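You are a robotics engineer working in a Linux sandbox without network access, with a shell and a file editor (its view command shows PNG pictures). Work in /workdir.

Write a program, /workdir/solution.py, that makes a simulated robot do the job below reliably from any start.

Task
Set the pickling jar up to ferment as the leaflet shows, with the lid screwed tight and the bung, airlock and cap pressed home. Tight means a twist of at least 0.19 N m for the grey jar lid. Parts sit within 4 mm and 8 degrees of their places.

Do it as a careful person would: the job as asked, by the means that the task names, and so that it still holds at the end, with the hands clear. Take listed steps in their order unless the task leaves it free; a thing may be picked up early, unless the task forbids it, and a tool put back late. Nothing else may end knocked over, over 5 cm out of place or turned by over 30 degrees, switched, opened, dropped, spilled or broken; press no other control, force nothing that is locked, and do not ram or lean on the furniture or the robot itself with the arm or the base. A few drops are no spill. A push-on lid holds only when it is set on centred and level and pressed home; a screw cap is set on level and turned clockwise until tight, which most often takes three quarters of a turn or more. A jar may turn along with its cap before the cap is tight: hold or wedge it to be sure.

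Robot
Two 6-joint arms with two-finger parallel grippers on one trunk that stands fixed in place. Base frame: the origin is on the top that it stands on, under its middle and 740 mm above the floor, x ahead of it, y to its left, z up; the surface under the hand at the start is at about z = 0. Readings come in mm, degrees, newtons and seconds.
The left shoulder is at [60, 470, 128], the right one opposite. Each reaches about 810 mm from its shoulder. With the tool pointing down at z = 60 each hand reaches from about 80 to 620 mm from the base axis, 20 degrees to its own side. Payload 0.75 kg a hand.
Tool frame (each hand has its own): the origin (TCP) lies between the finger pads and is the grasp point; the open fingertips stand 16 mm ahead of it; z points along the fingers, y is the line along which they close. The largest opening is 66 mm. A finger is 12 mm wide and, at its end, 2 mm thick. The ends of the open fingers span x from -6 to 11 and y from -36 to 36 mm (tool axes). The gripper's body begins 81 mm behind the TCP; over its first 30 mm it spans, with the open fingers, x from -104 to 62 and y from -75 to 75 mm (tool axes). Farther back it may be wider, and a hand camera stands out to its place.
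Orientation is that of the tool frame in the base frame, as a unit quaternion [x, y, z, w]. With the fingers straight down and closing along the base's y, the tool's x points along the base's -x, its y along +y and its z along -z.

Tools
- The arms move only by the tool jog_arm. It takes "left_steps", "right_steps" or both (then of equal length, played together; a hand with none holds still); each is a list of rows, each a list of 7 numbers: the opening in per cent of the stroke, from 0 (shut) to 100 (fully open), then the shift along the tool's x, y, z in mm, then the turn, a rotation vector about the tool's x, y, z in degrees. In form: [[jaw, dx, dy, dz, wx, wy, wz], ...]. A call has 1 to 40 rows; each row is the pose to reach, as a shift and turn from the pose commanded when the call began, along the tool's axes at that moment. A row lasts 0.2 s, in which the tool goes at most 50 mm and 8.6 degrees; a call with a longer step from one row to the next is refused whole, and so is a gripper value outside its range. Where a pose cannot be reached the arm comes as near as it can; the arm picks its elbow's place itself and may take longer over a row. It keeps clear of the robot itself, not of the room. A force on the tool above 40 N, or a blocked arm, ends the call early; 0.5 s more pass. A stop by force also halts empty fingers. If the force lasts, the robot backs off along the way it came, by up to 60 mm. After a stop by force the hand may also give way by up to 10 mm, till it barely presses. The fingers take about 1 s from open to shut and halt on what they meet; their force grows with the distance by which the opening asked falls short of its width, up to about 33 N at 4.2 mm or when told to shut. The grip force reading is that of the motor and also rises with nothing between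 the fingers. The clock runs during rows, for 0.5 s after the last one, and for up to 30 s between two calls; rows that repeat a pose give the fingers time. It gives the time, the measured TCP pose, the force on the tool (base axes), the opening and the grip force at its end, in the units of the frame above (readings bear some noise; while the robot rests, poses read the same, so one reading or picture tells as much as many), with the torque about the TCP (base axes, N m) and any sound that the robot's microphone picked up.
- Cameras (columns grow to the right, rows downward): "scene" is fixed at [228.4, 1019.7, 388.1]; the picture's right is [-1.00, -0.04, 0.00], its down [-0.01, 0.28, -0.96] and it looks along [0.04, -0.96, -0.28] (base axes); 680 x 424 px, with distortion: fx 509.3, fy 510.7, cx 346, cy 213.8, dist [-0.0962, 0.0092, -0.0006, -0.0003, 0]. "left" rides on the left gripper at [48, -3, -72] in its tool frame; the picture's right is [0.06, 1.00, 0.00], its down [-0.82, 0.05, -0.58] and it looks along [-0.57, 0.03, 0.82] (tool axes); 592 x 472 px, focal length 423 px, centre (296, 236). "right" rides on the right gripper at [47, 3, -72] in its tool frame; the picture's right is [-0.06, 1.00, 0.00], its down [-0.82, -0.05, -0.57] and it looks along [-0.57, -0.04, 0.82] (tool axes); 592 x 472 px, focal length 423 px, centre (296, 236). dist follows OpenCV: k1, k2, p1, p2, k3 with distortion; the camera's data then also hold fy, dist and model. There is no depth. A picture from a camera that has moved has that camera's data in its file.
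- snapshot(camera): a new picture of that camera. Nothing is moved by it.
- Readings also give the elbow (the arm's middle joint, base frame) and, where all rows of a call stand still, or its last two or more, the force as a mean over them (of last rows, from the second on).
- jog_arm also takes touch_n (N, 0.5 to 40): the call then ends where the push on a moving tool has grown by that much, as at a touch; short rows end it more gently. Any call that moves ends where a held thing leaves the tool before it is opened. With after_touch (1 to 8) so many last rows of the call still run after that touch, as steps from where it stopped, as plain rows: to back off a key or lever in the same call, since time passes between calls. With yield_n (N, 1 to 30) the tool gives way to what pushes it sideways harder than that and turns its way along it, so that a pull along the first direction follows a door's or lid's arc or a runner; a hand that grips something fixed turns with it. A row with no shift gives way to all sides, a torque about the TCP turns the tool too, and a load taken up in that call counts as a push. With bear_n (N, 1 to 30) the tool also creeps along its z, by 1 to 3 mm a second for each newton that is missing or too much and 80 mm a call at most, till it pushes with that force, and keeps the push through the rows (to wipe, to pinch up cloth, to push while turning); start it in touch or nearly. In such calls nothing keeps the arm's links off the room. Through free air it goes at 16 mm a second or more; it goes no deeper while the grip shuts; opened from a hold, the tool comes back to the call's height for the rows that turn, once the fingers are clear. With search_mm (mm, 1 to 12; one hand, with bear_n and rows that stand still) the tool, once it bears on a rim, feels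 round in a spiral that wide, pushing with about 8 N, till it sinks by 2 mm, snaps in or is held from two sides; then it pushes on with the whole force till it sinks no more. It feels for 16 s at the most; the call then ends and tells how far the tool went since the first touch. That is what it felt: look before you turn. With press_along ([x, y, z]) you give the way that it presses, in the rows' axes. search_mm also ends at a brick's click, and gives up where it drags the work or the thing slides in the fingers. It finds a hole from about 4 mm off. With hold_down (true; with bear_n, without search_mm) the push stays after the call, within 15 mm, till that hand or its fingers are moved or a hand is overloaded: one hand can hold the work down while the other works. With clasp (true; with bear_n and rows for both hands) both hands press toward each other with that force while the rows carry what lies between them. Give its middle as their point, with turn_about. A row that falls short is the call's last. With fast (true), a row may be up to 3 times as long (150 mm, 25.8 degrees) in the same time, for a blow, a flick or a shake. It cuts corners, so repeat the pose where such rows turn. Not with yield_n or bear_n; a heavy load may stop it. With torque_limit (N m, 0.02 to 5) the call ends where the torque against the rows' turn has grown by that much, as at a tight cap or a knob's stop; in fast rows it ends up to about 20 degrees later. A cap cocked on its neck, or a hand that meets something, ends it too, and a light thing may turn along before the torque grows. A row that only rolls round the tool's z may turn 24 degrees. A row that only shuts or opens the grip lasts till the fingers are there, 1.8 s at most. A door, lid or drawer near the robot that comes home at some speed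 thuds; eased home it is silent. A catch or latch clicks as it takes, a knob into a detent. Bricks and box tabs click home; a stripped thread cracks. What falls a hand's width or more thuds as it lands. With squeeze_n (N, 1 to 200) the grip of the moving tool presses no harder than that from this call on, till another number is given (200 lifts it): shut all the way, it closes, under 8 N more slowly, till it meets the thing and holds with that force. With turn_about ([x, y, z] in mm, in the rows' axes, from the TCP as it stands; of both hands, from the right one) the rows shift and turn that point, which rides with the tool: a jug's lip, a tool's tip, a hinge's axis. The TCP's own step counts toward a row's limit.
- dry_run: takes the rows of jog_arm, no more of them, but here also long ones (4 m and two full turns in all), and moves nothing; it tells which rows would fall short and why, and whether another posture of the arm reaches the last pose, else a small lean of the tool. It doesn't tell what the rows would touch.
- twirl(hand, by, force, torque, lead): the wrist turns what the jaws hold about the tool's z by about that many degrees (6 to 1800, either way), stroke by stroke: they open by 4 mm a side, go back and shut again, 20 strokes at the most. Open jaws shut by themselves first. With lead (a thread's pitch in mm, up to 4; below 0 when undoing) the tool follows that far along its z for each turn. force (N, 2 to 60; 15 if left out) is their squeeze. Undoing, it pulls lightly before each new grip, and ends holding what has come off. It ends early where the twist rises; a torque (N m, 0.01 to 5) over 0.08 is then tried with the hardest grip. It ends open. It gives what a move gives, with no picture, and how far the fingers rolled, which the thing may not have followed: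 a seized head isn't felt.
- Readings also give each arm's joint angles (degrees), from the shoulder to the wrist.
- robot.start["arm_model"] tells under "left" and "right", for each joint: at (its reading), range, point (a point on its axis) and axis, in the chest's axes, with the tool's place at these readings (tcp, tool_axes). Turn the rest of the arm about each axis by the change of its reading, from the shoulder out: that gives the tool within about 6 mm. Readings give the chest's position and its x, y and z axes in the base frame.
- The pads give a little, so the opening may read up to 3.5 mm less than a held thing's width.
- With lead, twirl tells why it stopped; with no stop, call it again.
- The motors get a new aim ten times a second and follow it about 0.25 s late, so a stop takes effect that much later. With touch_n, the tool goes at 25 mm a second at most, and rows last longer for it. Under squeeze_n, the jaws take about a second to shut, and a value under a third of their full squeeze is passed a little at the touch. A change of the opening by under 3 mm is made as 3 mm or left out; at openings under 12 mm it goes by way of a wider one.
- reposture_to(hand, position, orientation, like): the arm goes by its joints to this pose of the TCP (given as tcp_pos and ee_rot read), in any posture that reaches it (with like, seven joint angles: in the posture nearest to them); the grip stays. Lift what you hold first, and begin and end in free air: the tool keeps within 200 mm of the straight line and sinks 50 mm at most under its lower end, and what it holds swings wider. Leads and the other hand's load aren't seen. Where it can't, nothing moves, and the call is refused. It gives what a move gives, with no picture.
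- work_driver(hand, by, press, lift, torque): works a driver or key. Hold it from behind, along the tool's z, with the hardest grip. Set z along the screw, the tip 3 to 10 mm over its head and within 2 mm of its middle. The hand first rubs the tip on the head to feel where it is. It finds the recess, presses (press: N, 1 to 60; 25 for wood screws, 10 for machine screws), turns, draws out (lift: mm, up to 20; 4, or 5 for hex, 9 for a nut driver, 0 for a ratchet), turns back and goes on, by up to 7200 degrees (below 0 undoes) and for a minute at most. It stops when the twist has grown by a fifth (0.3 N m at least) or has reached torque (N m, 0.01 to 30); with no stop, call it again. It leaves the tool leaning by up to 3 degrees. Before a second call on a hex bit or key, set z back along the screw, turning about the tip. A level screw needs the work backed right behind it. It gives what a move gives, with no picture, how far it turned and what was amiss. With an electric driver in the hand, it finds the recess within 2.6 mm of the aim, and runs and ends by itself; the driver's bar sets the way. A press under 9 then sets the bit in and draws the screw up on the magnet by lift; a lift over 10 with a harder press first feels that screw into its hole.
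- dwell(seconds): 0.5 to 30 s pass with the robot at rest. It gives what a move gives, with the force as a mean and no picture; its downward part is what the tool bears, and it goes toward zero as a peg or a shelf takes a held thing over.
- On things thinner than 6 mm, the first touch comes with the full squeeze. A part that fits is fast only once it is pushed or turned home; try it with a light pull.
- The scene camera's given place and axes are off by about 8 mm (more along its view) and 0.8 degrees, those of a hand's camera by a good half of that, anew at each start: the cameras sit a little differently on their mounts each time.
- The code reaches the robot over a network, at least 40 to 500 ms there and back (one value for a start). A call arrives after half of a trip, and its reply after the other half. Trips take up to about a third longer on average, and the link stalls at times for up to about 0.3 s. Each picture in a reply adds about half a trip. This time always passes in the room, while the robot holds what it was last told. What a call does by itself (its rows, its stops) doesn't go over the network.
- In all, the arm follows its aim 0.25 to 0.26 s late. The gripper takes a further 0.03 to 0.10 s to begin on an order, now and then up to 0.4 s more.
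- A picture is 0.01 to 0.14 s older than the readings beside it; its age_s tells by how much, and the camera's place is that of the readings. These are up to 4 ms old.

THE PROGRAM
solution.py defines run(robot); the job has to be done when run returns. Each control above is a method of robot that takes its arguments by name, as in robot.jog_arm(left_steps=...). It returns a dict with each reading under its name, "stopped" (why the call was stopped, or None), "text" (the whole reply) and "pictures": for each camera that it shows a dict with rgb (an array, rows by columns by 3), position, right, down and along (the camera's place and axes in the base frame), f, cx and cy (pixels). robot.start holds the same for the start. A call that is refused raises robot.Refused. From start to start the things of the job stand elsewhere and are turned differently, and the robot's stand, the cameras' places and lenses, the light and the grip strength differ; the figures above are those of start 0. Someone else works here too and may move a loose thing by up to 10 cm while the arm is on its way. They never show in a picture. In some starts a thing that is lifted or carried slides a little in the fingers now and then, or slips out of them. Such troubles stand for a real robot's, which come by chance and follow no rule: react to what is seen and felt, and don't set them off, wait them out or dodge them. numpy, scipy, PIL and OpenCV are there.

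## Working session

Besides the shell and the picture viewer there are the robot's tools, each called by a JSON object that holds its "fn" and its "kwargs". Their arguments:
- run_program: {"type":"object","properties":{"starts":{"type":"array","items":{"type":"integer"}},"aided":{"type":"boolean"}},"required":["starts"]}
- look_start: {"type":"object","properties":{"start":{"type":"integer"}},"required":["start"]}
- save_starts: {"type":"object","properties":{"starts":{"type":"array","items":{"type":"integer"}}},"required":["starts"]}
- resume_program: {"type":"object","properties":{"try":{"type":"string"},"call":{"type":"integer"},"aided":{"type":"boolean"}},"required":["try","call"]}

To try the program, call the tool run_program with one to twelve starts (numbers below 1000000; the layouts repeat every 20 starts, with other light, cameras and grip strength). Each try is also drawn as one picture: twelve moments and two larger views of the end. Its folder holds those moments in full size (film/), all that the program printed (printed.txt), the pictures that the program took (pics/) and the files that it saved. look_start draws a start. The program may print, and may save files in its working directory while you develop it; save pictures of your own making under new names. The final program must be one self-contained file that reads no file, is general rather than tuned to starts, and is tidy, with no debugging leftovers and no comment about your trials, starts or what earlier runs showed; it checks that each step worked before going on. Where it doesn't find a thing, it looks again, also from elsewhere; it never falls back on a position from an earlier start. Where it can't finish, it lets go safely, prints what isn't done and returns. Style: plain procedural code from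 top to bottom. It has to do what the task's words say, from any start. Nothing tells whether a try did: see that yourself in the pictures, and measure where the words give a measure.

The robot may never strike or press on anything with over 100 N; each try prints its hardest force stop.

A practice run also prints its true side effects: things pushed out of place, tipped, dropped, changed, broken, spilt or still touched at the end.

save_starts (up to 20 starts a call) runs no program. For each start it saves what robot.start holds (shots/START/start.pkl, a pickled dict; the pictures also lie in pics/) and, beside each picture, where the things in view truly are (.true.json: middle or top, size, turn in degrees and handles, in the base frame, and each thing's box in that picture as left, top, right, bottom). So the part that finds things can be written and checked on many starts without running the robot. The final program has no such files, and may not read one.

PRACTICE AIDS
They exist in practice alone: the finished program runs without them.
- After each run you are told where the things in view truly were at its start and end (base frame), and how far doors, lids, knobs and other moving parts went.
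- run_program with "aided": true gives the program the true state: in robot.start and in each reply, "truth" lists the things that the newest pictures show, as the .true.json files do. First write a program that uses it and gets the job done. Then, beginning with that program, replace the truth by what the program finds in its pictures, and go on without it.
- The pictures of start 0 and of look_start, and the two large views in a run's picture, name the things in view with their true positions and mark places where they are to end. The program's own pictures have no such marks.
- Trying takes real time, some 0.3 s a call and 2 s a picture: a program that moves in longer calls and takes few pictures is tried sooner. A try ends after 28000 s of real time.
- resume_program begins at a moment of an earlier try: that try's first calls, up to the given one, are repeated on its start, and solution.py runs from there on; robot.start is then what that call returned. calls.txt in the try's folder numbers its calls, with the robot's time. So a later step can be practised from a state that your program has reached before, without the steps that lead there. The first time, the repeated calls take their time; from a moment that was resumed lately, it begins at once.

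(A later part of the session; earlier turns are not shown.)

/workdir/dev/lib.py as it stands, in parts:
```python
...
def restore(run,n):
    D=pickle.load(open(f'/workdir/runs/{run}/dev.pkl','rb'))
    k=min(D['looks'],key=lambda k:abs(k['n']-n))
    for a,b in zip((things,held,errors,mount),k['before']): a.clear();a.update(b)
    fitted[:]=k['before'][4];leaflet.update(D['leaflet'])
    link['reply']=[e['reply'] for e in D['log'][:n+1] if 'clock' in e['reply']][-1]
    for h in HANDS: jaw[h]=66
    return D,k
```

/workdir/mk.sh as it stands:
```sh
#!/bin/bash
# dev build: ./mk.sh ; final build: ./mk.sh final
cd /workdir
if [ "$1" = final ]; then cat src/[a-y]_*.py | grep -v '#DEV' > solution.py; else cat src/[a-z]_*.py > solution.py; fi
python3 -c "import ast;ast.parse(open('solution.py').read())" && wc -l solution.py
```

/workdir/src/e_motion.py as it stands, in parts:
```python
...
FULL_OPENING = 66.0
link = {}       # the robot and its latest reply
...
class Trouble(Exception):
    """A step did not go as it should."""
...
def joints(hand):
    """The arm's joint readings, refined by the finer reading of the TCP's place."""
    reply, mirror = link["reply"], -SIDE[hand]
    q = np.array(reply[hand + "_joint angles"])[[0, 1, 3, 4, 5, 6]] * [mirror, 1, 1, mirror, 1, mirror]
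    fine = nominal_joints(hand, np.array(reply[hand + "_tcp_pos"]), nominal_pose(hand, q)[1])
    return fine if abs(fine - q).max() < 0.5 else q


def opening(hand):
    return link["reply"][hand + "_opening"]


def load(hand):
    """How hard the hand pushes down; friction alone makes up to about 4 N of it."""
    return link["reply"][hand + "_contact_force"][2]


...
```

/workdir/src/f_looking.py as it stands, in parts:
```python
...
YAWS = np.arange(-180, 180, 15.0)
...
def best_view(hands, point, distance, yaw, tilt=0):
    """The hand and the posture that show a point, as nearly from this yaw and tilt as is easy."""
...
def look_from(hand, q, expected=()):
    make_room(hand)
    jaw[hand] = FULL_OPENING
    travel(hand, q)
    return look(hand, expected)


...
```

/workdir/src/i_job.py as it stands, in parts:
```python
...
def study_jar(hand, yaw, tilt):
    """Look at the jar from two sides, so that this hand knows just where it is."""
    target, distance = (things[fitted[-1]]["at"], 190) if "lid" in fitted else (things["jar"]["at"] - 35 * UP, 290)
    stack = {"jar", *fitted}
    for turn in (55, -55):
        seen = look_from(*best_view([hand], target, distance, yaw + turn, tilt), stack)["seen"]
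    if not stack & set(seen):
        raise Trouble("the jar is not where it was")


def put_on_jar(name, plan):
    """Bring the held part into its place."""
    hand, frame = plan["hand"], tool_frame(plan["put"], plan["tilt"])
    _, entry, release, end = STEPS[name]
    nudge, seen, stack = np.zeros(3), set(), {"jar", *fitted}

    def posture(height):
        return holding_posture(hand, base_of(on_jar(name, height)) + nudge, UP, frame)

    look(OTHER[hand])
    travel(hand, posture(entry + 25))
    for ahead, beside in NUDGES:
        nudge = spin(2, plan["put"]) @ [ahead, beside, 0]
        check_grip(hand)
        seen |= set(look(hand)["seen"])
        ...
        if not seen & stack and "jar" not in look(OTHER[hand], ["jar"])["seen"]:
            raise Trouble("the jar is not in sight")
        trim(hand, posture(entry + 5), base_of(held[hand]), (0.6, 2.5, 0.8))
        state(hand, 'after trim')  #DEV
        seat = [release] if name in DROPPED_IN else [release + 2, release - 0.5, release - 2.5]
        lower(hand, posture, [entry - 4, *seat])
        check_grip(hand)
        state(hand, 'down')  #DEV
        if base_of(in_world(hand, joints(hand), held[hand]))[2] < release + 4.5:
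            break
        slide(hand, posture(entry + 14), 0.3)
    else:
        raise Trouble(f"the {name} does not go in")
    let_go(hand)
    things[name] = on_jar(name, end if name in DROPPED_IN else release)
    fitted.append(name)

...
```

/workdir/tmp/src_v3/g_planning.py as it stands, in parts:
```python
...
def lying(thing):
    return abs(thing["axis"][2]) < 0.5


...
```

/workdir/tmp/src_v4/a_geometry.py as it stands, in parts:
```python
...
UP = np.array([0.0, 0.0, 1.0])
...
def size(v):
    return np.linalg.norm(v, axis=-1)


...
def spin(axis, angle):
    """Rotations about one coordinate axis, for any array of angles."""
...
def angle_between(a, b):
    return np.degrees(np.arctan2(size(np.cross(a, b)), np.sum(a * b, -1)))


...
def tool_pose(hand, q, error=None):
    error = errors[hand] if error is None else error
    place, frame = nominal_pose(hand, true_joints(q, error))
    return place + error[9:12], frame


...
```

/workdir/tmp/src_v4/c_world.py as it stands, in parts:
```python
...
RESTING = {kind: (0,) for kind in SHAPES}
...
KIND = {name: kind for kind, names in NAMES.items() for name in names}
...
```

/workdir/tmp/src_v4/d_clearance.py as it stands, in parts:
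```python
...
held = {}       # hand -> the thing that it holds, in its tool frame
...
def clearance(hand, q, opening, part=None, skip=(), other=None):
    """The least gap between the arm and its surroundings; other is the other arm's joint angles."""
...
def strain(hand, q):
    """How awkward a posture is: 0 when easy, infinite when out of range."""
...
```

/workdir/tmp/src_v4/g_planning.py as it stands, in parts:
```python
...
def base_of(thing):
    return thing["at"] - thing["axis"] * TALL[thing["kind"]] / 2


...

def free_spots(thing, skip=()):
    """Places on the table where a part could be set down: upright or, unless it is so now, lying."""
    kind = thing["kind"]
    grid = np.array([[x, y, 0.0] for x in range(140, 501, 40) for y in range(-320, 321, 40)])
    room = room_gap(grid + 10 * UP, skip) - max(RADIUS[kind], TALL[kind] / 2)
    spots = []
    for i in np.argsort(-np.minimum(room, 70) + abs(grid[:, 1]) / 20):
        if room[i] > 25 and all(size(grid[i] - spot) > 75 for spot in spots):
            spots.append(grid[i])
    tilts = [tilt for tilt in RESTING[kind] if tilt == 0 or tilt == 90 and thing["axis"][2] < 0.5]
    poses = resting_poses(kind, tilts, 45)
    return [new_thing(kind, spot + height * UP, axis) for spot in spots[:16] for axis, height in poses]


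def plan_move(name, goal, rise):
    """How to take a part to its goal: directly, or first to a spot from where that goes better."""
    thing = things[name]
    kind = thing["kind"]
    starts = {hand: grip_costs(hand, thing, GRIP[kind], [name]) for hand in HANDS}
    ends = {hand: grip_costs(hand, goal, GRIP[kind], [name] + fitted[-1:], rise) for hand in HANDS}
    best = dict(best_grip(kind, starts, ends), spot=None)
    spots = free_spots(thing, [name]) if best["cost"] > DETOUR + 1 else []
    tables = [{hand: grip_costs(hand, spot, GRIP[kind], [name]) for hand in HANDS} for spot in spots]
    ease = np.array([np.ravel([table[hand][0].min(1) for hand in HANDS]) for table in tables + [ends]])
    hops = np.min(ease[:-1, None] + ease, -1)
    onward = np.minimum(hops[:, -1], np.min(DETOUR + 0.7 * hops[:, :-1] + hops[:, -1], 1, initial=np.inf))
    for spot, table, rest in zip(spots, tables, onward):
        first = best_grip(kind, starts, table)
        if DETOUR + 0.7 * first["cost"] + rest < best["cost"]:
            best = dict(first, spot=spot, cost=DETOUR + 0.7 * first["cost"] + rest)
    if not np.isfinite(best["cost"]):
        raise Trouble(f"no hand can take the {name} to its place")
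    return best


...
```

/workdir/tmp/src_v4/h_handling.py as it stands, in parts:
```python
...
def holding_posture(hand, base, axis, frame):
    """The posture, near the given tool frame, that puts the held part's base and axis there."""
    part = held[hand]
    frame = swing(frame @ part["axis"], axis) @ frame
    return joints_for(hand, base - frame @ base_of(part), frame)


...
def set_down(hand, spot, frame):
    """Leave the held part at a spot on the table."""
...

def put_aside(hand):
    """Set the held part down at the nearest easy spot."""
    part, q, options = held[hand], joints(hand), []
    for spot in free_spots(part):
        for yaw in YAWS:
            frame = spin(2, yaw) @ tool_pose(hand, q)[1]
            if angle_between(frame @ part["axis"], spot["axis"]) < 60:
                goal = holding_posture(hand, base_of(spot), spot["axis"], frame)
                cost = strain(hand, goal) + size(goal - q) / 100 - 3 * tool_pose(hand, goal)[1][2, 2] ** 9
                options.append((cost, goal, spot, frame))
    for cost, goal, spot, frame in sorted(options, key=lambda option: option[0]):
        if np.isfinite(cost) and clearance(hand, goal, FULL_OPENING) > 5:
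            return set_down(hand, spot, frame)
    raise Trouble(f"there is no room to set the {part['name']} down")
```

View /workdir/tmp/show.png

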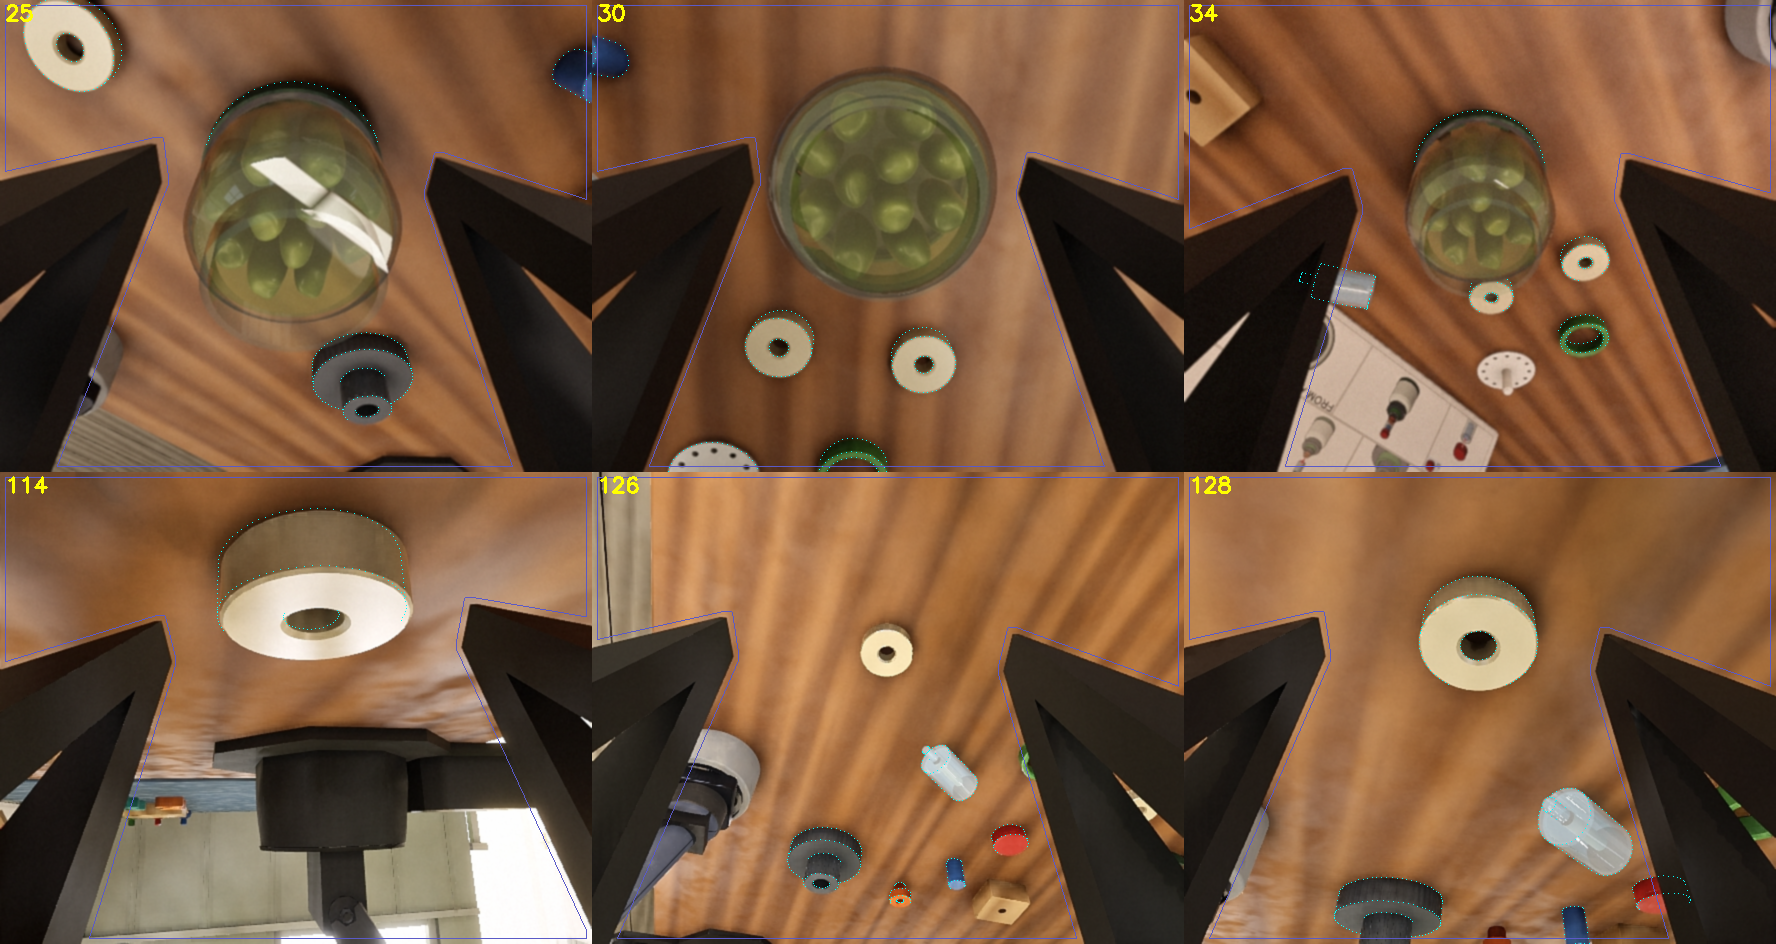

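```bash
cd /workdir; cat > dev/ed.py <<'E'
def sub(f,a,b):
    f='/workdir/src/'+f;s=open(f).read();assert s.count(a)==1,(f,a,s.count(a));open(f,'w').write(s.replace(a,b))
E
python3 - <<'E'
exec(open('/workdir/dev/ed.py').read())
sub('i_job.py','''    stack = {"jar", *fitted}
    for turn in (55, -55):
        seen = look_from(*best_view([hand], target, distance, yaw + turn, tilt), stack)["seen"]
    if not stack & set(seen):''','''    stack, seen = {"jar", *fitted}, set()
    for turn in (55, -55):
        seen |= set(look_from(*best_view([hand], target, distance, yaw + turn, tilt), stack)["seen"])
    if not stack & seen:''')
sub('i_job.py','''    nudge, seen, stack = np.zeros(3), set(), {"jar", *fitted}
''','''    nudge, seen, stack = np.zeros(3), set(), {"jar", *fitted}
    slack = 9 if KIND[name] == "weight" else 4.5    # a weight slides down the plate's post by itself
''')
sub('i_job.py','[2] < release + 4.5:','[2] < release + slack:')
sub('h_handling.py','''    for cost, goal, spot, frame in sorted(options, key=lambda option: option[0]):
        if np.isfinite(cost) and clearance(hand, goal, FULL_OPENING) > 5:
            return set_down(hand, spot, frame)
''','''    for room in (5, -5):
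        for cost, goal, spot, frame in sorted(options, key=lambda option: option[0]):
            if np.isfinite(cost) and clearance(hand, goal, opening(hand) + 10) > room:
                return set_down(hand, spot, frame)
''')
E
cat > /tmp/e.py <<'E'
exec(open('/workdir/dev/lib.py').read())
D,k=restore('019_start86',345)
hand='right'
link['reply']=[e['reply'] for e in D['log'] if 'clock' in e['reply']][-1]
part,q=held[hand],joints(hand)
print(part['at'],part['axis'],len(free_spots(part)))
out=[]
for spot in free_spots(part):
    for yaw in YAWS:
        frame = spin(2, yaw) @ tool_pose(hand, q)[1]
        goal = holding_posture(hand, base_of(spot), spot["axis"], frame)
        if np.isfinite(strain(hand,goal)): out.append((float(clearance(hand,goal,opening(hand)+10)),float(strain(hand,goal)),spot['at'],yaw))
out.sort(key=lambda o:-o[0]);print(len(out));[print(o) for o in out[:5]]
E
python3 /tmp/e.py
```

```text
[1.98 0.75 7.29] [ 0.84 -0.03 -0.54] 144
888
(34.45563215305581, 0.442961247175388, array([140. ,  40. ,  23.8]), np.float64(-75.0))
(34.45561595375964, 0.44241262001191084, array([ 500. , -240. ,   23.8]), np.float64(-120.0))
(34.45558620305697, 0.2374224134760144, array([ 500. , -240. ,   23.8]), np.float64(-75.0))
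(34.45557251343784, 1.2728346507040231, array([ 500. , -240. ,   23.8]), np.float64(-165.0))
(34.455568093721105, 0.9091947040884831, array([ 500. , -240. ,   23.8]), np.float64(150.0))
```

```bash
cd /workdir; sed -i 's/if np.isfinite(strain(hand,goal)): out/if np.isfinite(strain(hand,goal)) and spot["axis"][2]>0.9: out/' /tmp/e.py; python3 /tmp/e.py; grep -E "look r  ?(first|plate|part|jar)|gripped" runs/019_start86/notes.txt | tail -22 | cut -c1-200
```

```text
[1.98 0.75 7.29] [ 0.84 -0.03 -0.54] 144
155
(-37.2035102867779, 1.3337439954025352, array([140. , 200. ,   7.5]), np.float64(15.0))
(-37.20351335655072, 1.4241423926150099, array([140. , 200. ,   7.5]), np.float64(90.0))
(-37.20351533582, 1.9004217764674989, array([140. , 200. ,   7.5]), np.float64(0.0))
(-37.203518813575876, 1.056734942461866, array([460. ,   0. ,   7.5]), np.float64(-45.0))
(-37.20353111690071, 1.2731936795894692, array([460. ,   0. ,   7.5]), np.float64(75.0))
[250 446]    look r jar:1.00/1.0[-0.3 -1.3  0.9]
[260 474]    look r jar:1.00/1.0[-1.1 -1.   1.2] plate:0.80/1.0[-2.4 -0.  -0.3]
[262 478]    look r jar:1.00/1.0[-0.1 -1.   0.6] plate:0.90/1.0[ 0.9  0.5 -1.4]
[264 485]    look r first :0.96/1.0[1.2 1.1 4.5]
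[266 487]    look r first :0.96/1.0[ 0.8 -0.7  3.1]
[269 492] gripped first weight 46.1 [-0.   1.5 10.6] [ 0.6 -0.  -0.8]
[274 506]    look r plate:0.85/0.4[ 0.5 -0.3 -3.9] part 0.85 [1.2 0.8 8.7] [36.3 -1.3] mine [  1.1   0.7 160.7] true [ -1.   2. 162.] tilt 0
[276 508]    look r plate:0.96/0.5[1.6 0.7 1.5] part 0.89 [1.5 0.7 8.3] [37.9 -0.3] mine [  0.7   0.6 134.4] true [ -1.   1. 133.] tilt 1
[284 519]    look r plate:1.00/0.5[ 1.1 -0.4 -0.4] part 0.84 [1.4 0.7 8.2] [38.1  0.4] mine [  1.3  -0.3 135.9] true [  0.   1. 137.] tilt 1
[286 521]    look r plate:0.98/0.4[ 0.2 -0.4 -0.6] part 0.89 [1.2 0.6 8.2] [36.8 -1.2] mine [  1.6   1.7 136.1] true [  1.   3. 138.] tilt 2
[294 530]    look r plate:1.00/0.5[ 0.3 -0.  -0. ] part 0.87 [1.3 0.4 8. ] [38.1  0.1] mine [  0.8   0.5 135.9] true [  0.   2. 137.] tilt 1
[296 532]    look r plate:1.00/0.4[-0.4 -0.1 -0.5] part 0.92 [1.1 0.4 8.3] [36.8 -0.7] mine [  2.2   2.9 135.5] true [  2.   4. 137.] tilt 2
[304 542]    look r plate:1.00/0.4[ 0.2  0.6 -0.1] part 0.93 [2.  0.6 6.9] [46.9 -2.3] mine [  4.8   1.1 141.4] true [  3.   2. 143.] tilt 16
[306 546]    look r plate:0.93/0.3[-0.2 -0.2 -1.1] part 0.96 [1.5 0.6 7.4] [47.2 -1.3] mine [  0.5  -0.8 134.5] true [ -1.   1. 137.] tilt 1
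[311 554]    look r plate:0.99/0.3[-1.6  0.3 -1.7] part 0.95 [1.7 0.6 7.4] [47.2 -1.2] mine [  1.  -2. 142.] true [  0.  -1. 144.] tilt 0
[313 556]    look r plate:1.00/0.3[-1.5  0.5 -0.5] part 0.91 [1.7 0.6 7.4] [47.2 -1.4] mine [  4.5  -0.9 140.4] true [  3.   0. 142.] tilt 0
[320 564]    look r plate:0.96/0.3[-0.2  0.2 -1.2] part 0.95 [1.8 0.6 7.3] [47.4 -1.4] mine [  2.8  -1.6 141.8] true [  1.   0. 144.] tilt 1
[322 566]    look r plate:0.96/0.3[-0.3  0.4 -0. ] part 0.96 [1.8 0.6 7.4] [47.3 -1.4] mine [  1.1   2.8 139.9] true [  0.   4. 141.] tilt 0
[328 574]    look r plate:1.00/0.3[-1.1  0.5 -0.4] part 0.95 [1.9 0.7 7.4] [47.4 -1.4] mine [ -0.4   3.7 142.6] true [ -2.   5. 145.] tilt 0
[330 576]    look r plate:0.96/0.4[-1.2  0.3 -0.6] part 0.94 [1.8 0.7 7.4] [47.4 -1.2] mine [  5.8   2.3 138.6] true [  4.   4. 141.] tilt 0
[338 585]    look r plate:0.98/0.4[-1.5  0.1 -0.8] part 0.96 [2.  0.8 7.3] [48.3 -1.6] mine [  5.8   3.5 145.9] true [  4.   5. 148.] tilt 2
[340 588]    look r plate:0.93/0.3[-0.8  0.3 -0.5] part 0.97 [1.9 0.8 7.4] [48.2 -1.3] mine [ -1.7  -2.3 135.3] true [ -4.  -1. 137.] tilt 1
```

```bash
cd /workdir; python3 - <<'E'
exec(open('/workdir/dev/ed.py').read())
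s=open('src/h_handling.py').read()
s=s[:s.index('def put_aside')]+'''def put_aside(hand):
    """Set the held part down at the nearest easy spot: as it was laid out, or else leaning or lying."""
    kind, q = held[hand]["kind"], joints(hand)
    frames = spin(2, YAWS) @ tool_pose(hand, q)[1]
    for tilt in (RESTING[kind][0], 25, 90):
        options = []
        for spot in free_spots(kind, [tilt]):
            for frame in frames:
                goal = holding_posture(hand, base_of(spot), spot["axis"], frame)
                cost = strain(hand, goal) + size(goal - q) / 100 + 3 * tool_pose(hand, goal)[1][2, 2]
                options.append((cost, goal, spot, frame))
        for cost, goal, spot, frame in sorted(options, key=lambda option: option[0]):
            if np.isfinite(cost) and clearance(hand, goal, opening(hand) + 10) > 3:
                return set_down(hand, spot, frame)
    raise Trouble(f"there is no room to set the {held[hand]['name']} down")


'''
open('src/h_handling.py','w').write(s)
sub('g_planning.py','''def free_spots(thing, skip=()):
    """Places on the table where a part could be set down: upright or, unless it is so now, lying."""
    kind = thing["kind"]
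''','''def free_spots(kind, tilts, skip=()):
    """Places on the table where a part could be set down at these tilts."""
''')
sub('g_planning.py','''    tilts = [tilt for tilt in RESTING[kind] if tilt == 0 or tilt == 90 and thing["axis"][2] < 0.5]
''','')
sub('g_planning.py','''    spots = free_spots(thing, [name]) if''','''    tilts = [tilt for tilt in RESTING[kind] if tilt == 0 or tilt == 90 and thing["axis"][2] < 0.5]
    spots = free_spots(kind, tilts, [name]) if''')
E
cat > dev/t_aside.py <<'E'
exec(open('/workdir/dev/lib.py').read())
def set_down(hand,spot,frame):
    g=holding_posture(hand,base_of(spot),spot['axis'],frame)
    print('  ',held[hand]['name'],spot['at'],spot['axis'],'slant',angle_between(tool_pose(hand,g)[1][:,2],-UP).round(),clearance(hand,g,opening(hand)+10).round(),g.round())
for run in sys.argv[1:]:
    D=pickle.load(open(f'runs/{run}/dev.pkl','rb'))
    last={}
    for k in D['looks']:
        if k['part']: last[k['before'][1][k['hand']]['name']]=k['n']
    for n in last.values():
        D,k=restore(run,n);t=time.time()
        try: put_aside(k['hand'])
        except Trouble as e: print(e)
        print('     %.1fs'%(time.time()-t),end='')
E
python3 dev/t_aside.py 019_start86 019_start66 019_start63
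```

```text
   plate [140. 200.  18.] [0. 0. 1.] slant 40.0 29.0 [ 77.  50.  58.  28.  41. -43.]
     0.1s   first weight [460.     0.    16.86] [0.42 0.   0.91] slant 34.0 14.0 [  54.   41.   74.  -26.   41. -117.]
     1.3s   plate [500.   0.  18.] [0. 0. 1.] slant 29.0 20.0 [ 49.  46.  60. -13.  49.  28.]
     0.1s   first weight [500.    0.    7.5] [0. 0. 1.] slant 29.0 18.0 [ 49.  47.  60. -13.  48.  28.]
     0.1s   second weight [460.  -40.    7.5] [0. 0. 1.] slant 24.0 12.0 [ 44.  37.  77.  10.  45. -20.]
     0.1s   lid [500.  40.  25.] [0. 0. 1.] slant 29.0 25.0 [49. 52. 47. -2. 54.  7.]
     0.1s   collar [380. 120.   8.] [0. 0. 1.] slant 30.0 22.0 [61. 53. 50. -1. 50.  3.]
     0.1s   bung [220. 200.  12.] [0. 0. 1.] slant 38.0 18.0 [76. 52. 54. -2. 39.  4.]
     0.1s   airlock [ 300. -240.   18.] [1. 0. 0.] slant 37.0 19.0 [  35.   33.   90.   10.   95. -142.]
     1.0s   float [500.  40.  17.] [0. 0. 1.] slant 42.0 28.0 [ 53.  47.  62. -28.  38.  43.]
     0.1s   cap [340.   160.     8.15] [0. 0. 1.] slant 40.0 19.0 [66. 51. 57. -8. 35. 14.]
     0.2s   plate [380. 120.  18.] [0. 0. 1.] slant 1.0 35.0 [-46.  30.  84.  -3.  65. 116.]
     0.1s   first weight [260.    0.    7.5] [0. 0. 1.] slant 1.0 3.0 [-66.  38.  72.  -3.  69.  66.]
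     0.1s   second weight [380.  120.    7.5] [0. 0. 1.] slant 14.0 24.0 [ -53.   33.   83.   12.   66. -106.]
     0.1s   lid [260. -80.  25.] [0. 0. 1.] slant 0.0 16.0 [  64.   23.   94.   -2.   60. -118.]
     0.1s   collar [380. 120.   8.] [0. 0. 1.] slant 1.0 25.0 [-46.  31.  85.  -3.  63. 101.]
     0.1s   bung [260.  80.  12.] [0. 0. 1.] slant 6.0 32.0 [-59.  26.  92. -10.  65. 137.]
     0.1s   airlock [ 260. -240.   18.] [0. 1. 0.] slant 33.0 20.0 [ 56.  26. 101.  -8.  83. -38.]
     1.2s   float [260.  80.  17.] [0. 0. 1.] slant 9.0 18.0 [ 70.  47.  53.   2.  70. -23.]
     0.3s   cap [380.     0.     8.15] [0. 0. 1.] slant 4.0 20.0 [56. 47. 57. -2. 70. -6.]
     0.3s
```

```bash
cd /workdir; ./mk.sh final; grep -nE "DEV|note\(|state\(|report\(|pickle|open\(" solution.py
```

```text
1876 solution.py
1:"""Set up the pickle fermenter.
```

{"fn": "run_program", "kwargs": {"starts": [200,201,203,205,207,208,209,210,211,213]}}

```text
start 200: the program ran to its end; ended at 610 s after 366 calls; force stops 0; side effects: none; picture: runs/020_start200/film.png
truly, at the start (base frame, mm): pickling jar middle [193.0, -58.0, 63.0], turned -125.0 degrees; white press plate middle [176.0, 158.0, 18.0], turned 108.0 degrees; stoneware weight middle [183.0, 353.0, 8.0], turned 118.0 degrees; stoneware weight middle [384.0, 418.0, 8.0], turned 0.0 degrees; green batch collar middle [405.0, 259.0, 8.0], turned -139.0 degrees; blue float middle [359.0, 82.0, 17.0], turned -22.0 degrees; grey jar lid middle [514.0, -74.0, 25.0], turned -166.0 degrees; orange rubber bung middle [367.0, -273.0, 12.0], turned -130.0 degrees; clear airlock middle [307.0, 20.0, 18.0], turned -46.0 degrees; red airlock cap middle [265.0, -244.0, 8.0], turned -18.0 degrees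; leaflet middle [630.0, 323.0, 133.0], turned -94.0 degrees
truly, at the end (base frame, mm): pickling jar middle [194.0, -60.0, 63.0], turned -127.0 degrees; white press plate middle [194.0, -62.0, 106.0], turned 107.0 degrees; stoneware weight middle [195.0, -62.0, 100.0], turned -63.0 degrees; green batch collar middle [194.0, -61.0, 138.0], turned 177.0 degrees; blue float middle [193.0, -60.0, 209.0], turned -4.0 degrees; grey jar lid middle [194.0, -60.0, 135.0], turned 28.0 degrees; orange rubber bung middle [194.0, -60.0, 161.0], turned -82.0 degrees; clear airlock middle [194.0, -60.0, 192.0], turned 52.0 degrees; red airlock cap middle [194.0, -60.0, 226.0], turned 10.0 degrees; leaflet middle [630.0, 323.0, 133.0], turned -94.0 degrees
The fermenter is set up.

start 201: the program ran to its end; ended at 287 s after 357 calls; force stops 0; side effects: none; picture: runs/020_start201/film.png
truly, at the start (base frame, mm): pickling jar middle [166.0, -29.0, 63.0], turned 177.0 degrees; white press plate middle [260.0, 130.0, 18.0], turned 24.0 degrees; stoneware weight middle [63.0, 198.0, 8.0], turned -91.0 degrees; stoneware weight middle [203.0, 380.0, 8.0], turned -137.0 degrees; green batch collar middle [214.0, 248.0, 8.0], turned 164.0 degrees; blue float middle [77.0, -216.0, 17.0], turned 165.0 degrees; grey jar lid middle [367.0, 3.0, 25.0], turned -10.0 degrees; orange rubber bung middle [221.0, -300.0, 12.0], turned -77.0 degrees; clear airlock middle [212.0, -155.0, 18.0], turned -104.0 degrees; red airlock cap middle [469.0, -113.0, 8.0], turned -102.0 degrees; leaflet middle [559.0, 315.0, 133.0], turned -91.0 degrees
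truly, at the end (base frame, mm): pickling jar middle [166.0, -29.0, 63.0], turned 177.0 degrees; white press plate middle [167.0, -30.0, 106.0], turned 7.0 degrees; stoneware weight middle [63.0, 198.0, 8.0], turned -91.0 degrees; stoneware weight middle [203.0, 380.0, 8.0], turned -137.0 degrees; green batch collar middle [214.0, 248.0, 8.0], turned 164.0 degrees; blue float middle [77.0, -216.0, 17.0], turned 165.0 degrees; grey jar lid middle [367.0, 3.0, 25.0], turned -10.0 degrees; orange rubber bung middle [221.0, -300.0, 12.0], turned -77.0 degrees; clear airlock middle [212.0, -155.0, 18.0], turned -104.0 degrees; red airlock cap middle [469.0, -113.0, 8.0], turned -102.0 degrees
robot refused (row 1 steps farther than a row can; nothing moved)
jar: a view is left out, as the robot refused (row 1 steps farther than a row can; nothing moved)
jar: a view is left out, as the robot refused (row 1 steps farther than a row can; nothing moved)
jar: a view is left out, as the robot refused (row 1 steps farther than a row can; nothing moved)
jar: a view is left out, as the robot refused (row 1 steps farther than a row can; nothing moved)
jar: a view is left out, as the robot refused (row 1 steps farther than a row can; nothing moved)
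jar: a view is left out, as the robot refused (row 1 steps farther than a row can; nothing moved)
jar: a view is left out, as the robot refused (row 1 steps farther than a row can; nothing moved)
jar: a view is left out, as the robot refused (row 1 steps farther than a row can; nothing moved)
jar: a view is left out, as the robot refused (row 1 steps farther than a row can; nothing moved)
jar: a view is left out, as the robot refused (row 1 steps farther than a row can; nothing moved)
jar: a view is left out, as the robot refused (row 1 steps farther than a row can; nothing moved)
jar: a view is left out, as the robot refused (row 1 steps farther than a row can; nothing moved)
jar: a view is left out, as the robot refused (row 1 steps farther than a row can; nothing moved)
jar: a view is left out, as the robot refused (row 1 steps farther than a row can; nothing moved)
jar: a view is left out, as the robot refused (row 1 steps farther than a row can; nothing moved)
jar: a view is left out, as the robot refused (row 1 steps farther than a row can; nothing moved)
jar: a view is left out, as the robot refused (row 1 steps farther than a row can; nothing moved)
jar: a view is left out, as the robot refused (row 1 steps farther than a row can; nothing moved)
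jar: a view is left out, as the robot refused (row 1 steps farther than a row can; nothing moved)
jar: a view is left out, as the robot refused (row 1 steps farther than a row can; nothing moved)
jar: a view is left out, as the robot refused (row 1 steps farther than a row can; nothing moved)
jar: a view is left out, as the robot refused (row 1 steps farther than a row can; nothing moved)
first weight: the jar is nowhere to be seen
Stopped, as the first weight could not be fitted.
The hands are not back at rest, as the robot refused (row 1 steps farther than a row can; nothing moved).
Not done: first weight, second weight, lid, collar, bung, airlock, float, cap

start 203: the program ran to its end; ended at 549 s after 354 calls; force stops 1, the hardest at 40 N; side effects: none; picture: runs/020_start203/film.png
truly, at the start (base frame, mm): pickling jar middle [141.0, -3.0, 63.0], turned -82.0 degrees; white press plate middle [198.0, 187.0, 18.0], turned 3.0 degrees; stoneware weight middle [494.0, 7.0, 8.0], turned 90.0 degrees; stoneware weight middle [327.0, 246.0, 8.0], turned 70.0 degrees; green batch collar middle [220.0, 382.0, 8.0], turned -68.0 degrees; blue float middle [241.0, -357.0, 17.0], turned 62.0 degrees; grey jar lid middle [326.0, -276.0, 25.0], turned -4.0 degrees; orange rubber bung middle [288.0, 72.0, 12.0], turned -175.0 degrees; clear airlock middle [200.0, -237.0, 18.0], turned 31.0 degrees; red airlock cap middle [346.0, 3.0, 8.0], turned -51.0 degrees; leaflet middle [574.0, 315.0, 133.0], turned -91.0 degrees
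truly, at the end (base frame, mm): pickling jar middle [140.0, -4.0, 63.0], turned -82.0 degrees; white press plate middle [140.0, -6.0, 106.0], turned -13.0 degrees; stoneware weight middle [140.0, -5.0, 100.0], turned 39.0 degrees; green batch collar middle [141.0, -4.0, 138.0], turned -128.0 degrees; blue float middle [142.0, -5.0, 209.0], turned 108.0 degrees; grey jar lid middle [140.0, -4.0, 135.0], turned -155.0 degrees; orange rubber bung middle [140.0, -4.0, 161.0], turned 170.0 degrees; clear airlock middle [140.0, -4.0, 192.0], turned -14.0 degrees; red airlock cap middle [140.0, -4.0, 226.0], turned -36.0 degrees; leaflet middle [574.0, 315.0, 133.0], turned -91.0 degrees
The fermenter is set up.

start 205: the program ran to its end; ended at 731 s after 458 calls; force stops 1, the hardest at 40 N; side effects: none; picture: runs/020_start205/film.png
truly, at the start (base frame, mm): pickling jar middle [162.0, -132.0, 63.0], turned -178.0 degrees; white press plate middle [237.0, 83.0, 18.0], turned -39.0 degrees; stoneware weight middle [271.0, 272.0, 8.0], turned 145.0 degrees; stoneware weight middle [31.0, 99.0, 8.0], turned 20.0 degrees; green batch collar middle [418.0, 186.0, 8.0], turned -72.0 degrees; blue float middle [305.0, -178.0, 17.0], turned 172.0 degrees; grey jar lid middle [396.0, -77.0, 25.0], turned 135.0 degrees; orange rubber bung middle [279.0, -100.0, 12.0], turned 68.0 degrees; clear airlock middle [123.0, 47.0, 18.0], turned -26.0 degrees; red airlock cap middle [408.0, 38.0, 8.0], turned -53.0 degrees; leaflet middle [597.0, 254.0, 133.0], turned -91.0 degrees
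truly, at the end (base frame, mm): pickling jar middle [162.0, -132.0, 63.0], turned -178.0 degrees; white press plate middle [161.0, -131.0, 106.0], turned -37.0 degrees; stoneware weight middle [160.0, -130.0, 100.0], turned 132.0 degrees; green batch collar middle [162.0, -131.0, 138.0], turned -12.0 degrees; blue float middle [163.0, -132.0, 209.0], turned -161.0 degrees; grey jar lid middle [162.0, -132.0, 135.0], turned -15.0 degrees; orange rubber bung middle [162.0, -132.0, 161.0], turned 84.0 degrees; clear airlock middle [162.0, -132.0, 192.0], turned 56.0 degrees; red airlock cap middle [162.0, -132.0, 226.0], turned -35.0 degrees; leaflet middle [597.0, 254.0, 133.0], turned -91.0 degrees
airlock: the airlock is not where it was
The fermenter is set up.

start 207: the program ran to its end; ended at 642 s after 400 calls; force stops 1, the hardest at 40 N; side effects: none; picture: runs/020_start207/film.png
truly, at the start (base frame, mm): pickling jar middle [266.0, -40.0, 63.0], turned -19.0 degrees; white press plate middle [218.0, 137.0, 18.0], turned -23.0 degrees; stoneware weight middle [172.0, 243.0, 8.0], turned 28.0 degrees; stoneware weight middle [364.0, 386.0, 8.0], turned 120.0 degrees; green batch collar middle [339.0, 271.0, 8.0], turned 146.0 degrees; blue float middle [183.0, -316.0, 17.0], turned 101.0 degrees; grey jar lid middle [152.0, -214.0, 25.0], turned 31.0 degrees; orange rubber bung middle [491.0, -233.0, 12.0], turned 114.0 degrees; clear airlock middle [512.0, 52.0, 18.0], turned -57.0 degrees; red airlock cap middle [452.0, -39.0, 8.0], turned 81.0 degrees; leaflet middle [548.0, 343.0, 133.0], turned -84.0 degrees
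truly, at the end (base frame, mm): pickling jar middle [266.0, -41.0, 63.0], turned -19.0 degrees; white press plate middle [267.0, -42.0, 106.0], turned -22.0 degrees; stoneware weight middle [267.0, -42.0, 100.0], turned 75.0 degrees; green batch collar middle [265.0, -41.0, 138.0], turned 161.0 degrees; blue float middle [266.0, -42.0, 209.0], turned 114.0 degrees; grey jar lid middle [266.0, -41.0, 135.0], turned -164.0 degrees; orange rubber bung middle [266.0, -41.0, 161.0], turned 148.0 degrees; clear airlock middle [266.0, -41.0, 192.0], turned 121.0 degrees; red airlock cap middle [266.0, -41.0, 226.0], turned 94.0 degrees; leaflet middle [548.0, 343.0, 133.0], turned -84.0 degrees
The fermenter is set up.

start 208: the program ran to its end; ended at 550 s after 385 calls; force stops 0; side effects: none; picture: runs/020_start208/film.png
truly, at the start (base frame, mm): pickling jar middle [329.0, 168.0, 63.0], turned 155.0 degrees; white press plate middle [112.0, 155.0, 18.0], turned -106.0 degrees; stoneware weight middle [105.0, 290.0, 8.0], turned -62.0 degrees; stoneware weight middle [265.0, 352.0, 8.0], turned -149.0 degrees; green batch collar middle [279.0, -10.0, 8.0], turned -65.0 degrees; blue float middle [114.0, 64.0, 17.0], turned 36.0 degrees; grey jar lid middle [518.0, 48.0, 25.0], turned -137.0 degrees; orange rubber bung middle [454.0, -121.0, 12.0], turned -109.0 degrees; clear airlock middle [141.0, -246.0, 18.0], turned 25.0 degrees; red airlock cap middle [238.0, -177.0, 8.0], turned -24.0 degrees; leaflet middle [603.0, 407.0, 133.0], turned -91.0 degrees
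truly, at the end (base frame, mm): pickling jar middle [329.0, 168.0, 63.0], turned 155.0 degrees; white press plate middle [329.0, 167.0, 106.0], turned -77.0 degrees; stoneware weight middle [329.0, 168.0, 100.0], turned -147.0 degrees; green batch collar middle [329.0, 169.0, 138.0], turned -50.0 degrees; blue float middle [330.0, 167.0, 209.0], turned 70.0 degrees; grey jar lid middle [329.0, 168.0, 135.0], turned 29.0 degrees; orange rubber bung middle [329.0, 168.0, 161.0], turned -53.0 degrees; clear airlock middle [329.0, 168.0, 192.0], turned -129.0 degrees; red airlock cap middle [329.0, 168.0, 226.0], turned 5.0 degrees; leaflet middle [603.0, 407.0, 133.0], turned -91.0 degrees
first weight: the first weight is not where it was
The fermenter is set up.

start 209: the program ran to its end; ended at 1544 s after 694 calls; force stops 0; side effects: none; picture: runs/020_start209/film.png
truly, at the start (base frame, mm): pickling jar middle [300.0, 46.0, 63.0], turned -93.0 degrees; white press plate middle [298.0, 202.0, 18.0], turned 101.0 degrees; stoneware weight middle [399.0, 260.0, 8.0], turned -120.0 degrees; stoneware weight middle [436.0, 97.0, 8.0], turned -171.0 degrees; green batch collar middle [463.0, 391.0, 8.0], turned 22.0 degrees; blue float middle [569.0, 72.0, 17.0], turned -8.0 degrees; grey jar lid middle [178.0, -265.0, 25.0], turned 12.0 degrees; orange rubber bung middle [284.0, -103.0, 12.0], turned -11.0 degrees; clear airlock middle [503.0, -67.0, 18.0], turned 169.0 degrees; red airlock cap middle [349.0, -214.0, 8.0], turned 108.0 degrees; leaflet middle [640.0, 394.0, 133.0], turned -89.0 degrees
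truly, at the end (base frame, mm): pickling jar middle [299.0, 46.0, 63.0], turned -94.0 degrees; white press plate middle [299.0, 46.0, 106.0], turned 87.0 degrees; stoneware weight middle [298.0, 47.0, 100.0], turned -172.0 degrees; green batch collar middle [299.0, 45.0, 138.0], turned -23.0 degrees; blue float middle [569.0, 72.0, 17.0], turned -8.0 degrees; grey jar lid middle [299.0, 46.0, 135.0], turned 140.0 degrees; orange rubber bung middle [300.0, 46.0, 162.0], turned -6.0 degrees; clear airlock middle [503.0, -67.0, 18.0], turned 169.0 degrees; red airlock cap middle [349.0, -214.0, 8.0], turned 108.0 degrees; leaflet middle [640.0, 394.0, 133.0], turned -89.0 degrees
bung: the bung is not seen in its place
bung: the bung is not where it was
bung: the bung is not where it was
bung: the bung is not where it was
bung: the bung is not where it was
bung: the bung is not where it was
bung: the bung is not where it was
bung: the bung is not where it was
bung: the bung is not where it was
bung: the bung is nowhere to be seen
bung: the bung is not where it was
bung: the bung is not where it was
Stopped, as the bung could not be fitted.
Not done: bung, airlock, float, cap

start 210: the program ran to its end; ended at 524 s after 350 calls; force stops 0; side effects: none; picture: runs/020_start210/film.png
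truly, at the start (base frame, mm): pickling jar middle [102.0, -219.0, 63.0], turned -12.0 degrees; white press plate middle [248.0, -5.0, 18.0], turned 115.0 degrees; stoneware weight middle [375.0, 114.0, 8.0], turned 28.0 degrees; stoneware weight middle [462.0, 106.0, 8.0], turned 56.0 degrees; green batch collar middle [284.0, -206.0, 8.0], turned -116.0 degrees; blue float middle [298.0, -112.0, 17.0], turned -135.0 degrees; grey jar lid middle [498.0, -125.0, 25.0], turned 124.0 degrees; orange rubber bung middle [323.0, -279.0, 12.0], turned 3.0 degrees; clear airlock middle [491.0, -395.0, 18.0], turned 59.0 degrees; red airlock cap middle [502.0, -272.0, 8.0], turned 118.0 degrees
truly, at the end (base frame, mm): pickling jar middle [102.0, -219.0, 63.0], turned -11.0 degrees; white press plate middle [102.0, -218.0, 106.0], turned 129.0 degrees; stoneware weight middle [103.0, -218.0, 100.0], turned 27.0 degrees; green batch collar middle [102.0, -219.0, 138.0], turned -86.0 degrees; blue float middle [102.0, -219.0, 209.0], turned -102.0 degrees; grey jar lid middle [102.0, -219.0, 135.0], turned -5.0 degrees; orange rubber bung middle [102.0, -219.0, 161.0], turned 52.0 degrees; clear airlock middle [102.0, -219.0, 192.0], turned -91.0 degrees; red airlock cap middle [102.0, -219.0, 226.0], turned 177.0 degrees
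The fermenter is set up.

start 211: the program ran to its end; ended at 560 s after 363 calls; force stops 0; side effects: none; picture: runs/020_start211/film.png
truly, at the start (base frame, mm): pickling jar middle [157.0, -80.0, 63.0], turned 75.0 degrees; white press plate middle [326.0, 31.0, 18.0], turned -64.0 degrees; stoneware weight middle [186.0, 259.0, 8.0], turned 126.0 degrees; stoneware weight middle [476.0, 160.0, 8.0], turned -83.0 degrees; green batch collar middle [456.0, -33.0, 8.0], turned 46.0 degrees; blue float middle [257.0, -225.0, 17.0], turned -29.0 degrees; grey jar lid middle [398.0, -267.0, 25.0], turned 106.0 degrees; orange rubber bung middle [158.0, -208.0, 12.0], turned 18.0 degrees; clear airlock middle [193.0, 70.0, 18.0], turned -18.0 degrees; red airlock cap middle [608.0, -150.0, 8.0], turned 157.0 degrees; leaflet middle [649.0, 331.0, 133.0], turned -90.0 degrees
truly, at the end (base frame, mm): pickling jar middle [157.0, -81.0, 63.0], turned 74.0 degrees; white press plate middle [157.0, -80.0, 106.0], turned -49.0 degrees; stoneware weight middle [157.0, -78.0, 100.0], turned 113.0 degrees; green batch collar middle [158.0, -82.0, 138.0], turned 13.0 degrees; blue float middle [158.0, -81.0, 209.0], turned 4.0 degrees; grey jar lid middle [157.0, -81.0, 135.0], turned -45.0 degrees; orange rubber bung middle [157.0, -81.0, 161.0], turned 19.0 degrees; clear airlock middle [157.0, -81.0, 192.0], turned 121.0 degrees; red airlock cap middle [157.0, -81.0, 226.0], turned -158.0 degrees; leaflet middle [649.0, 331.0, 133.0], turned -90.0 degrees
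collar: the collar is not where it was
The fermenter is set up.

start 213: the program ran to its end; ended at 514 s after 335 calls; force stops 0; side effects: none; picture: runs/020_start213/film.png
truly, at the start (base frame, mm): pickling jar middle [151.0, 33.0, 63.0], turned 155.0 degrees; white press plate middle [155.0, 230.0, 18.0], turned 168.0 degrees; stoneware weight middle [24.0, 240.0, 8.0], turned 117.0 degrees; stoneware weight middle [267.0, 299.0, 8.0], turned 114.0 degrees; green batch collar middle [362.0, 95.0, 8.0], turned -21.0 degrees; blue float middle [306.0, -354.0, 17.0], turned 171.0 degrees; grey jar lid middle [158.0, -149.0, 25.0], turned -95.0 degrees; orange rubber bung middle [22.0, -268.0, 12.0], turned -43.0 degrees; clear airlock middle [178.0, -273.0, 18.0], turned 69.0 degrees; red airlock cap middle [411.0, -242.0, 8.0], turned -70.0 degrees; leaflet middle [552.0, 343.0, 133.0], turned -90.0 degrees
truly, at the end (base frame, mm): pickling jar middle [151.0, 33.0, 63.0], turned 154.0 degrees; white press plate middle [151.0, 32.0, 106.0], turned 153.0 degrees; stoneware weight middle [150.0, 33.0, 100.0], turned 69.0 degrees; green batch collar middle [151.0, 33.0, 138.0], turned -51.0 degrees; blue float middle [151.0, 32.0, 209.0], turned -161.0 degrees; grey jar lid middle [151.0, 33.0, 135.0], turned 72.0 degrees; orange rubber bung middle [151.0, 33.0, 161.0], turned -67.0 degrees; clear airlock middle [151.0, 33.0, 192.0], turned -75.0 degrees; red airlock cap middle [151.0, 33.0, 226.0], turned -15.0 degrees; leaflet middle [552.0, 343.0, 133.0], turned -90.0 degrees
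The fermenter is set up.
```

```bash
cd /workdir; head -5 runs/020_start201/printed.txt; sed -n 50,75p runs/020_start201/calls.txt; ls runs/020_start209 runs/020_start209/pics | head -20; ls runs/020_start209/pics | wc -l; grep -c . runs/020_start209/calls.txt
```

```text
first weight: the fingers have not closed on the first weight as they should
first weight: the robot refused (row 7 steps farther than a row can; nothing moved)
jar: a view is left out, as the robot refused (row 6 steps farther than a row can; nothing moved)
jar: a view is left out, as the robot refused (row 6 steps farther than a row can; nothing moved)
first weight: the fingers have not closed on the first weight as they should
50 111.9 s jog_arm
51 113.8 s jog_arm
52 114.0 s snapshot
53 118.4 s jog_arm
54 118.6 s snapshot
55 120.0 s jog_arm
56 120.2 s snapshot
57 121.7 s jog_arm
58 123.0 s jog_arm
59 124.4 s jog_arm
60 125.9 s jog_arm
61 127.3 s jog_arm
62 129.2 s jog_arm
63 130.4 s jog_arm
64 133.4 s jog_arm
65 137.4 s jog_arm
66 137.6 s snapshot
67 139.2 s jog_arm
68 142.5 s jog_arm
69 142.6 s snapshot
70 144.2 s jog_arm
71 149.5 s jog_arm
72 149.6 s snapshot
73 155.8 s jog_arm
74 160.9 s jog_arm
75 161.1 s snapshot
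runs/020_start209:
calls.txt
film
film.png
pics
printed.txt
solution.py

runs/020_start209/pics:
000_left.json
000_left.png
000_right.json
000_right.png
000_scene.json
000_scene.png
006_left.json
006_left.png
007_right.json
007_right.png
010_left.json
496
694
```

```bash
cd /workdir; ./mk.sh
```

```text
1986 solution.py
```

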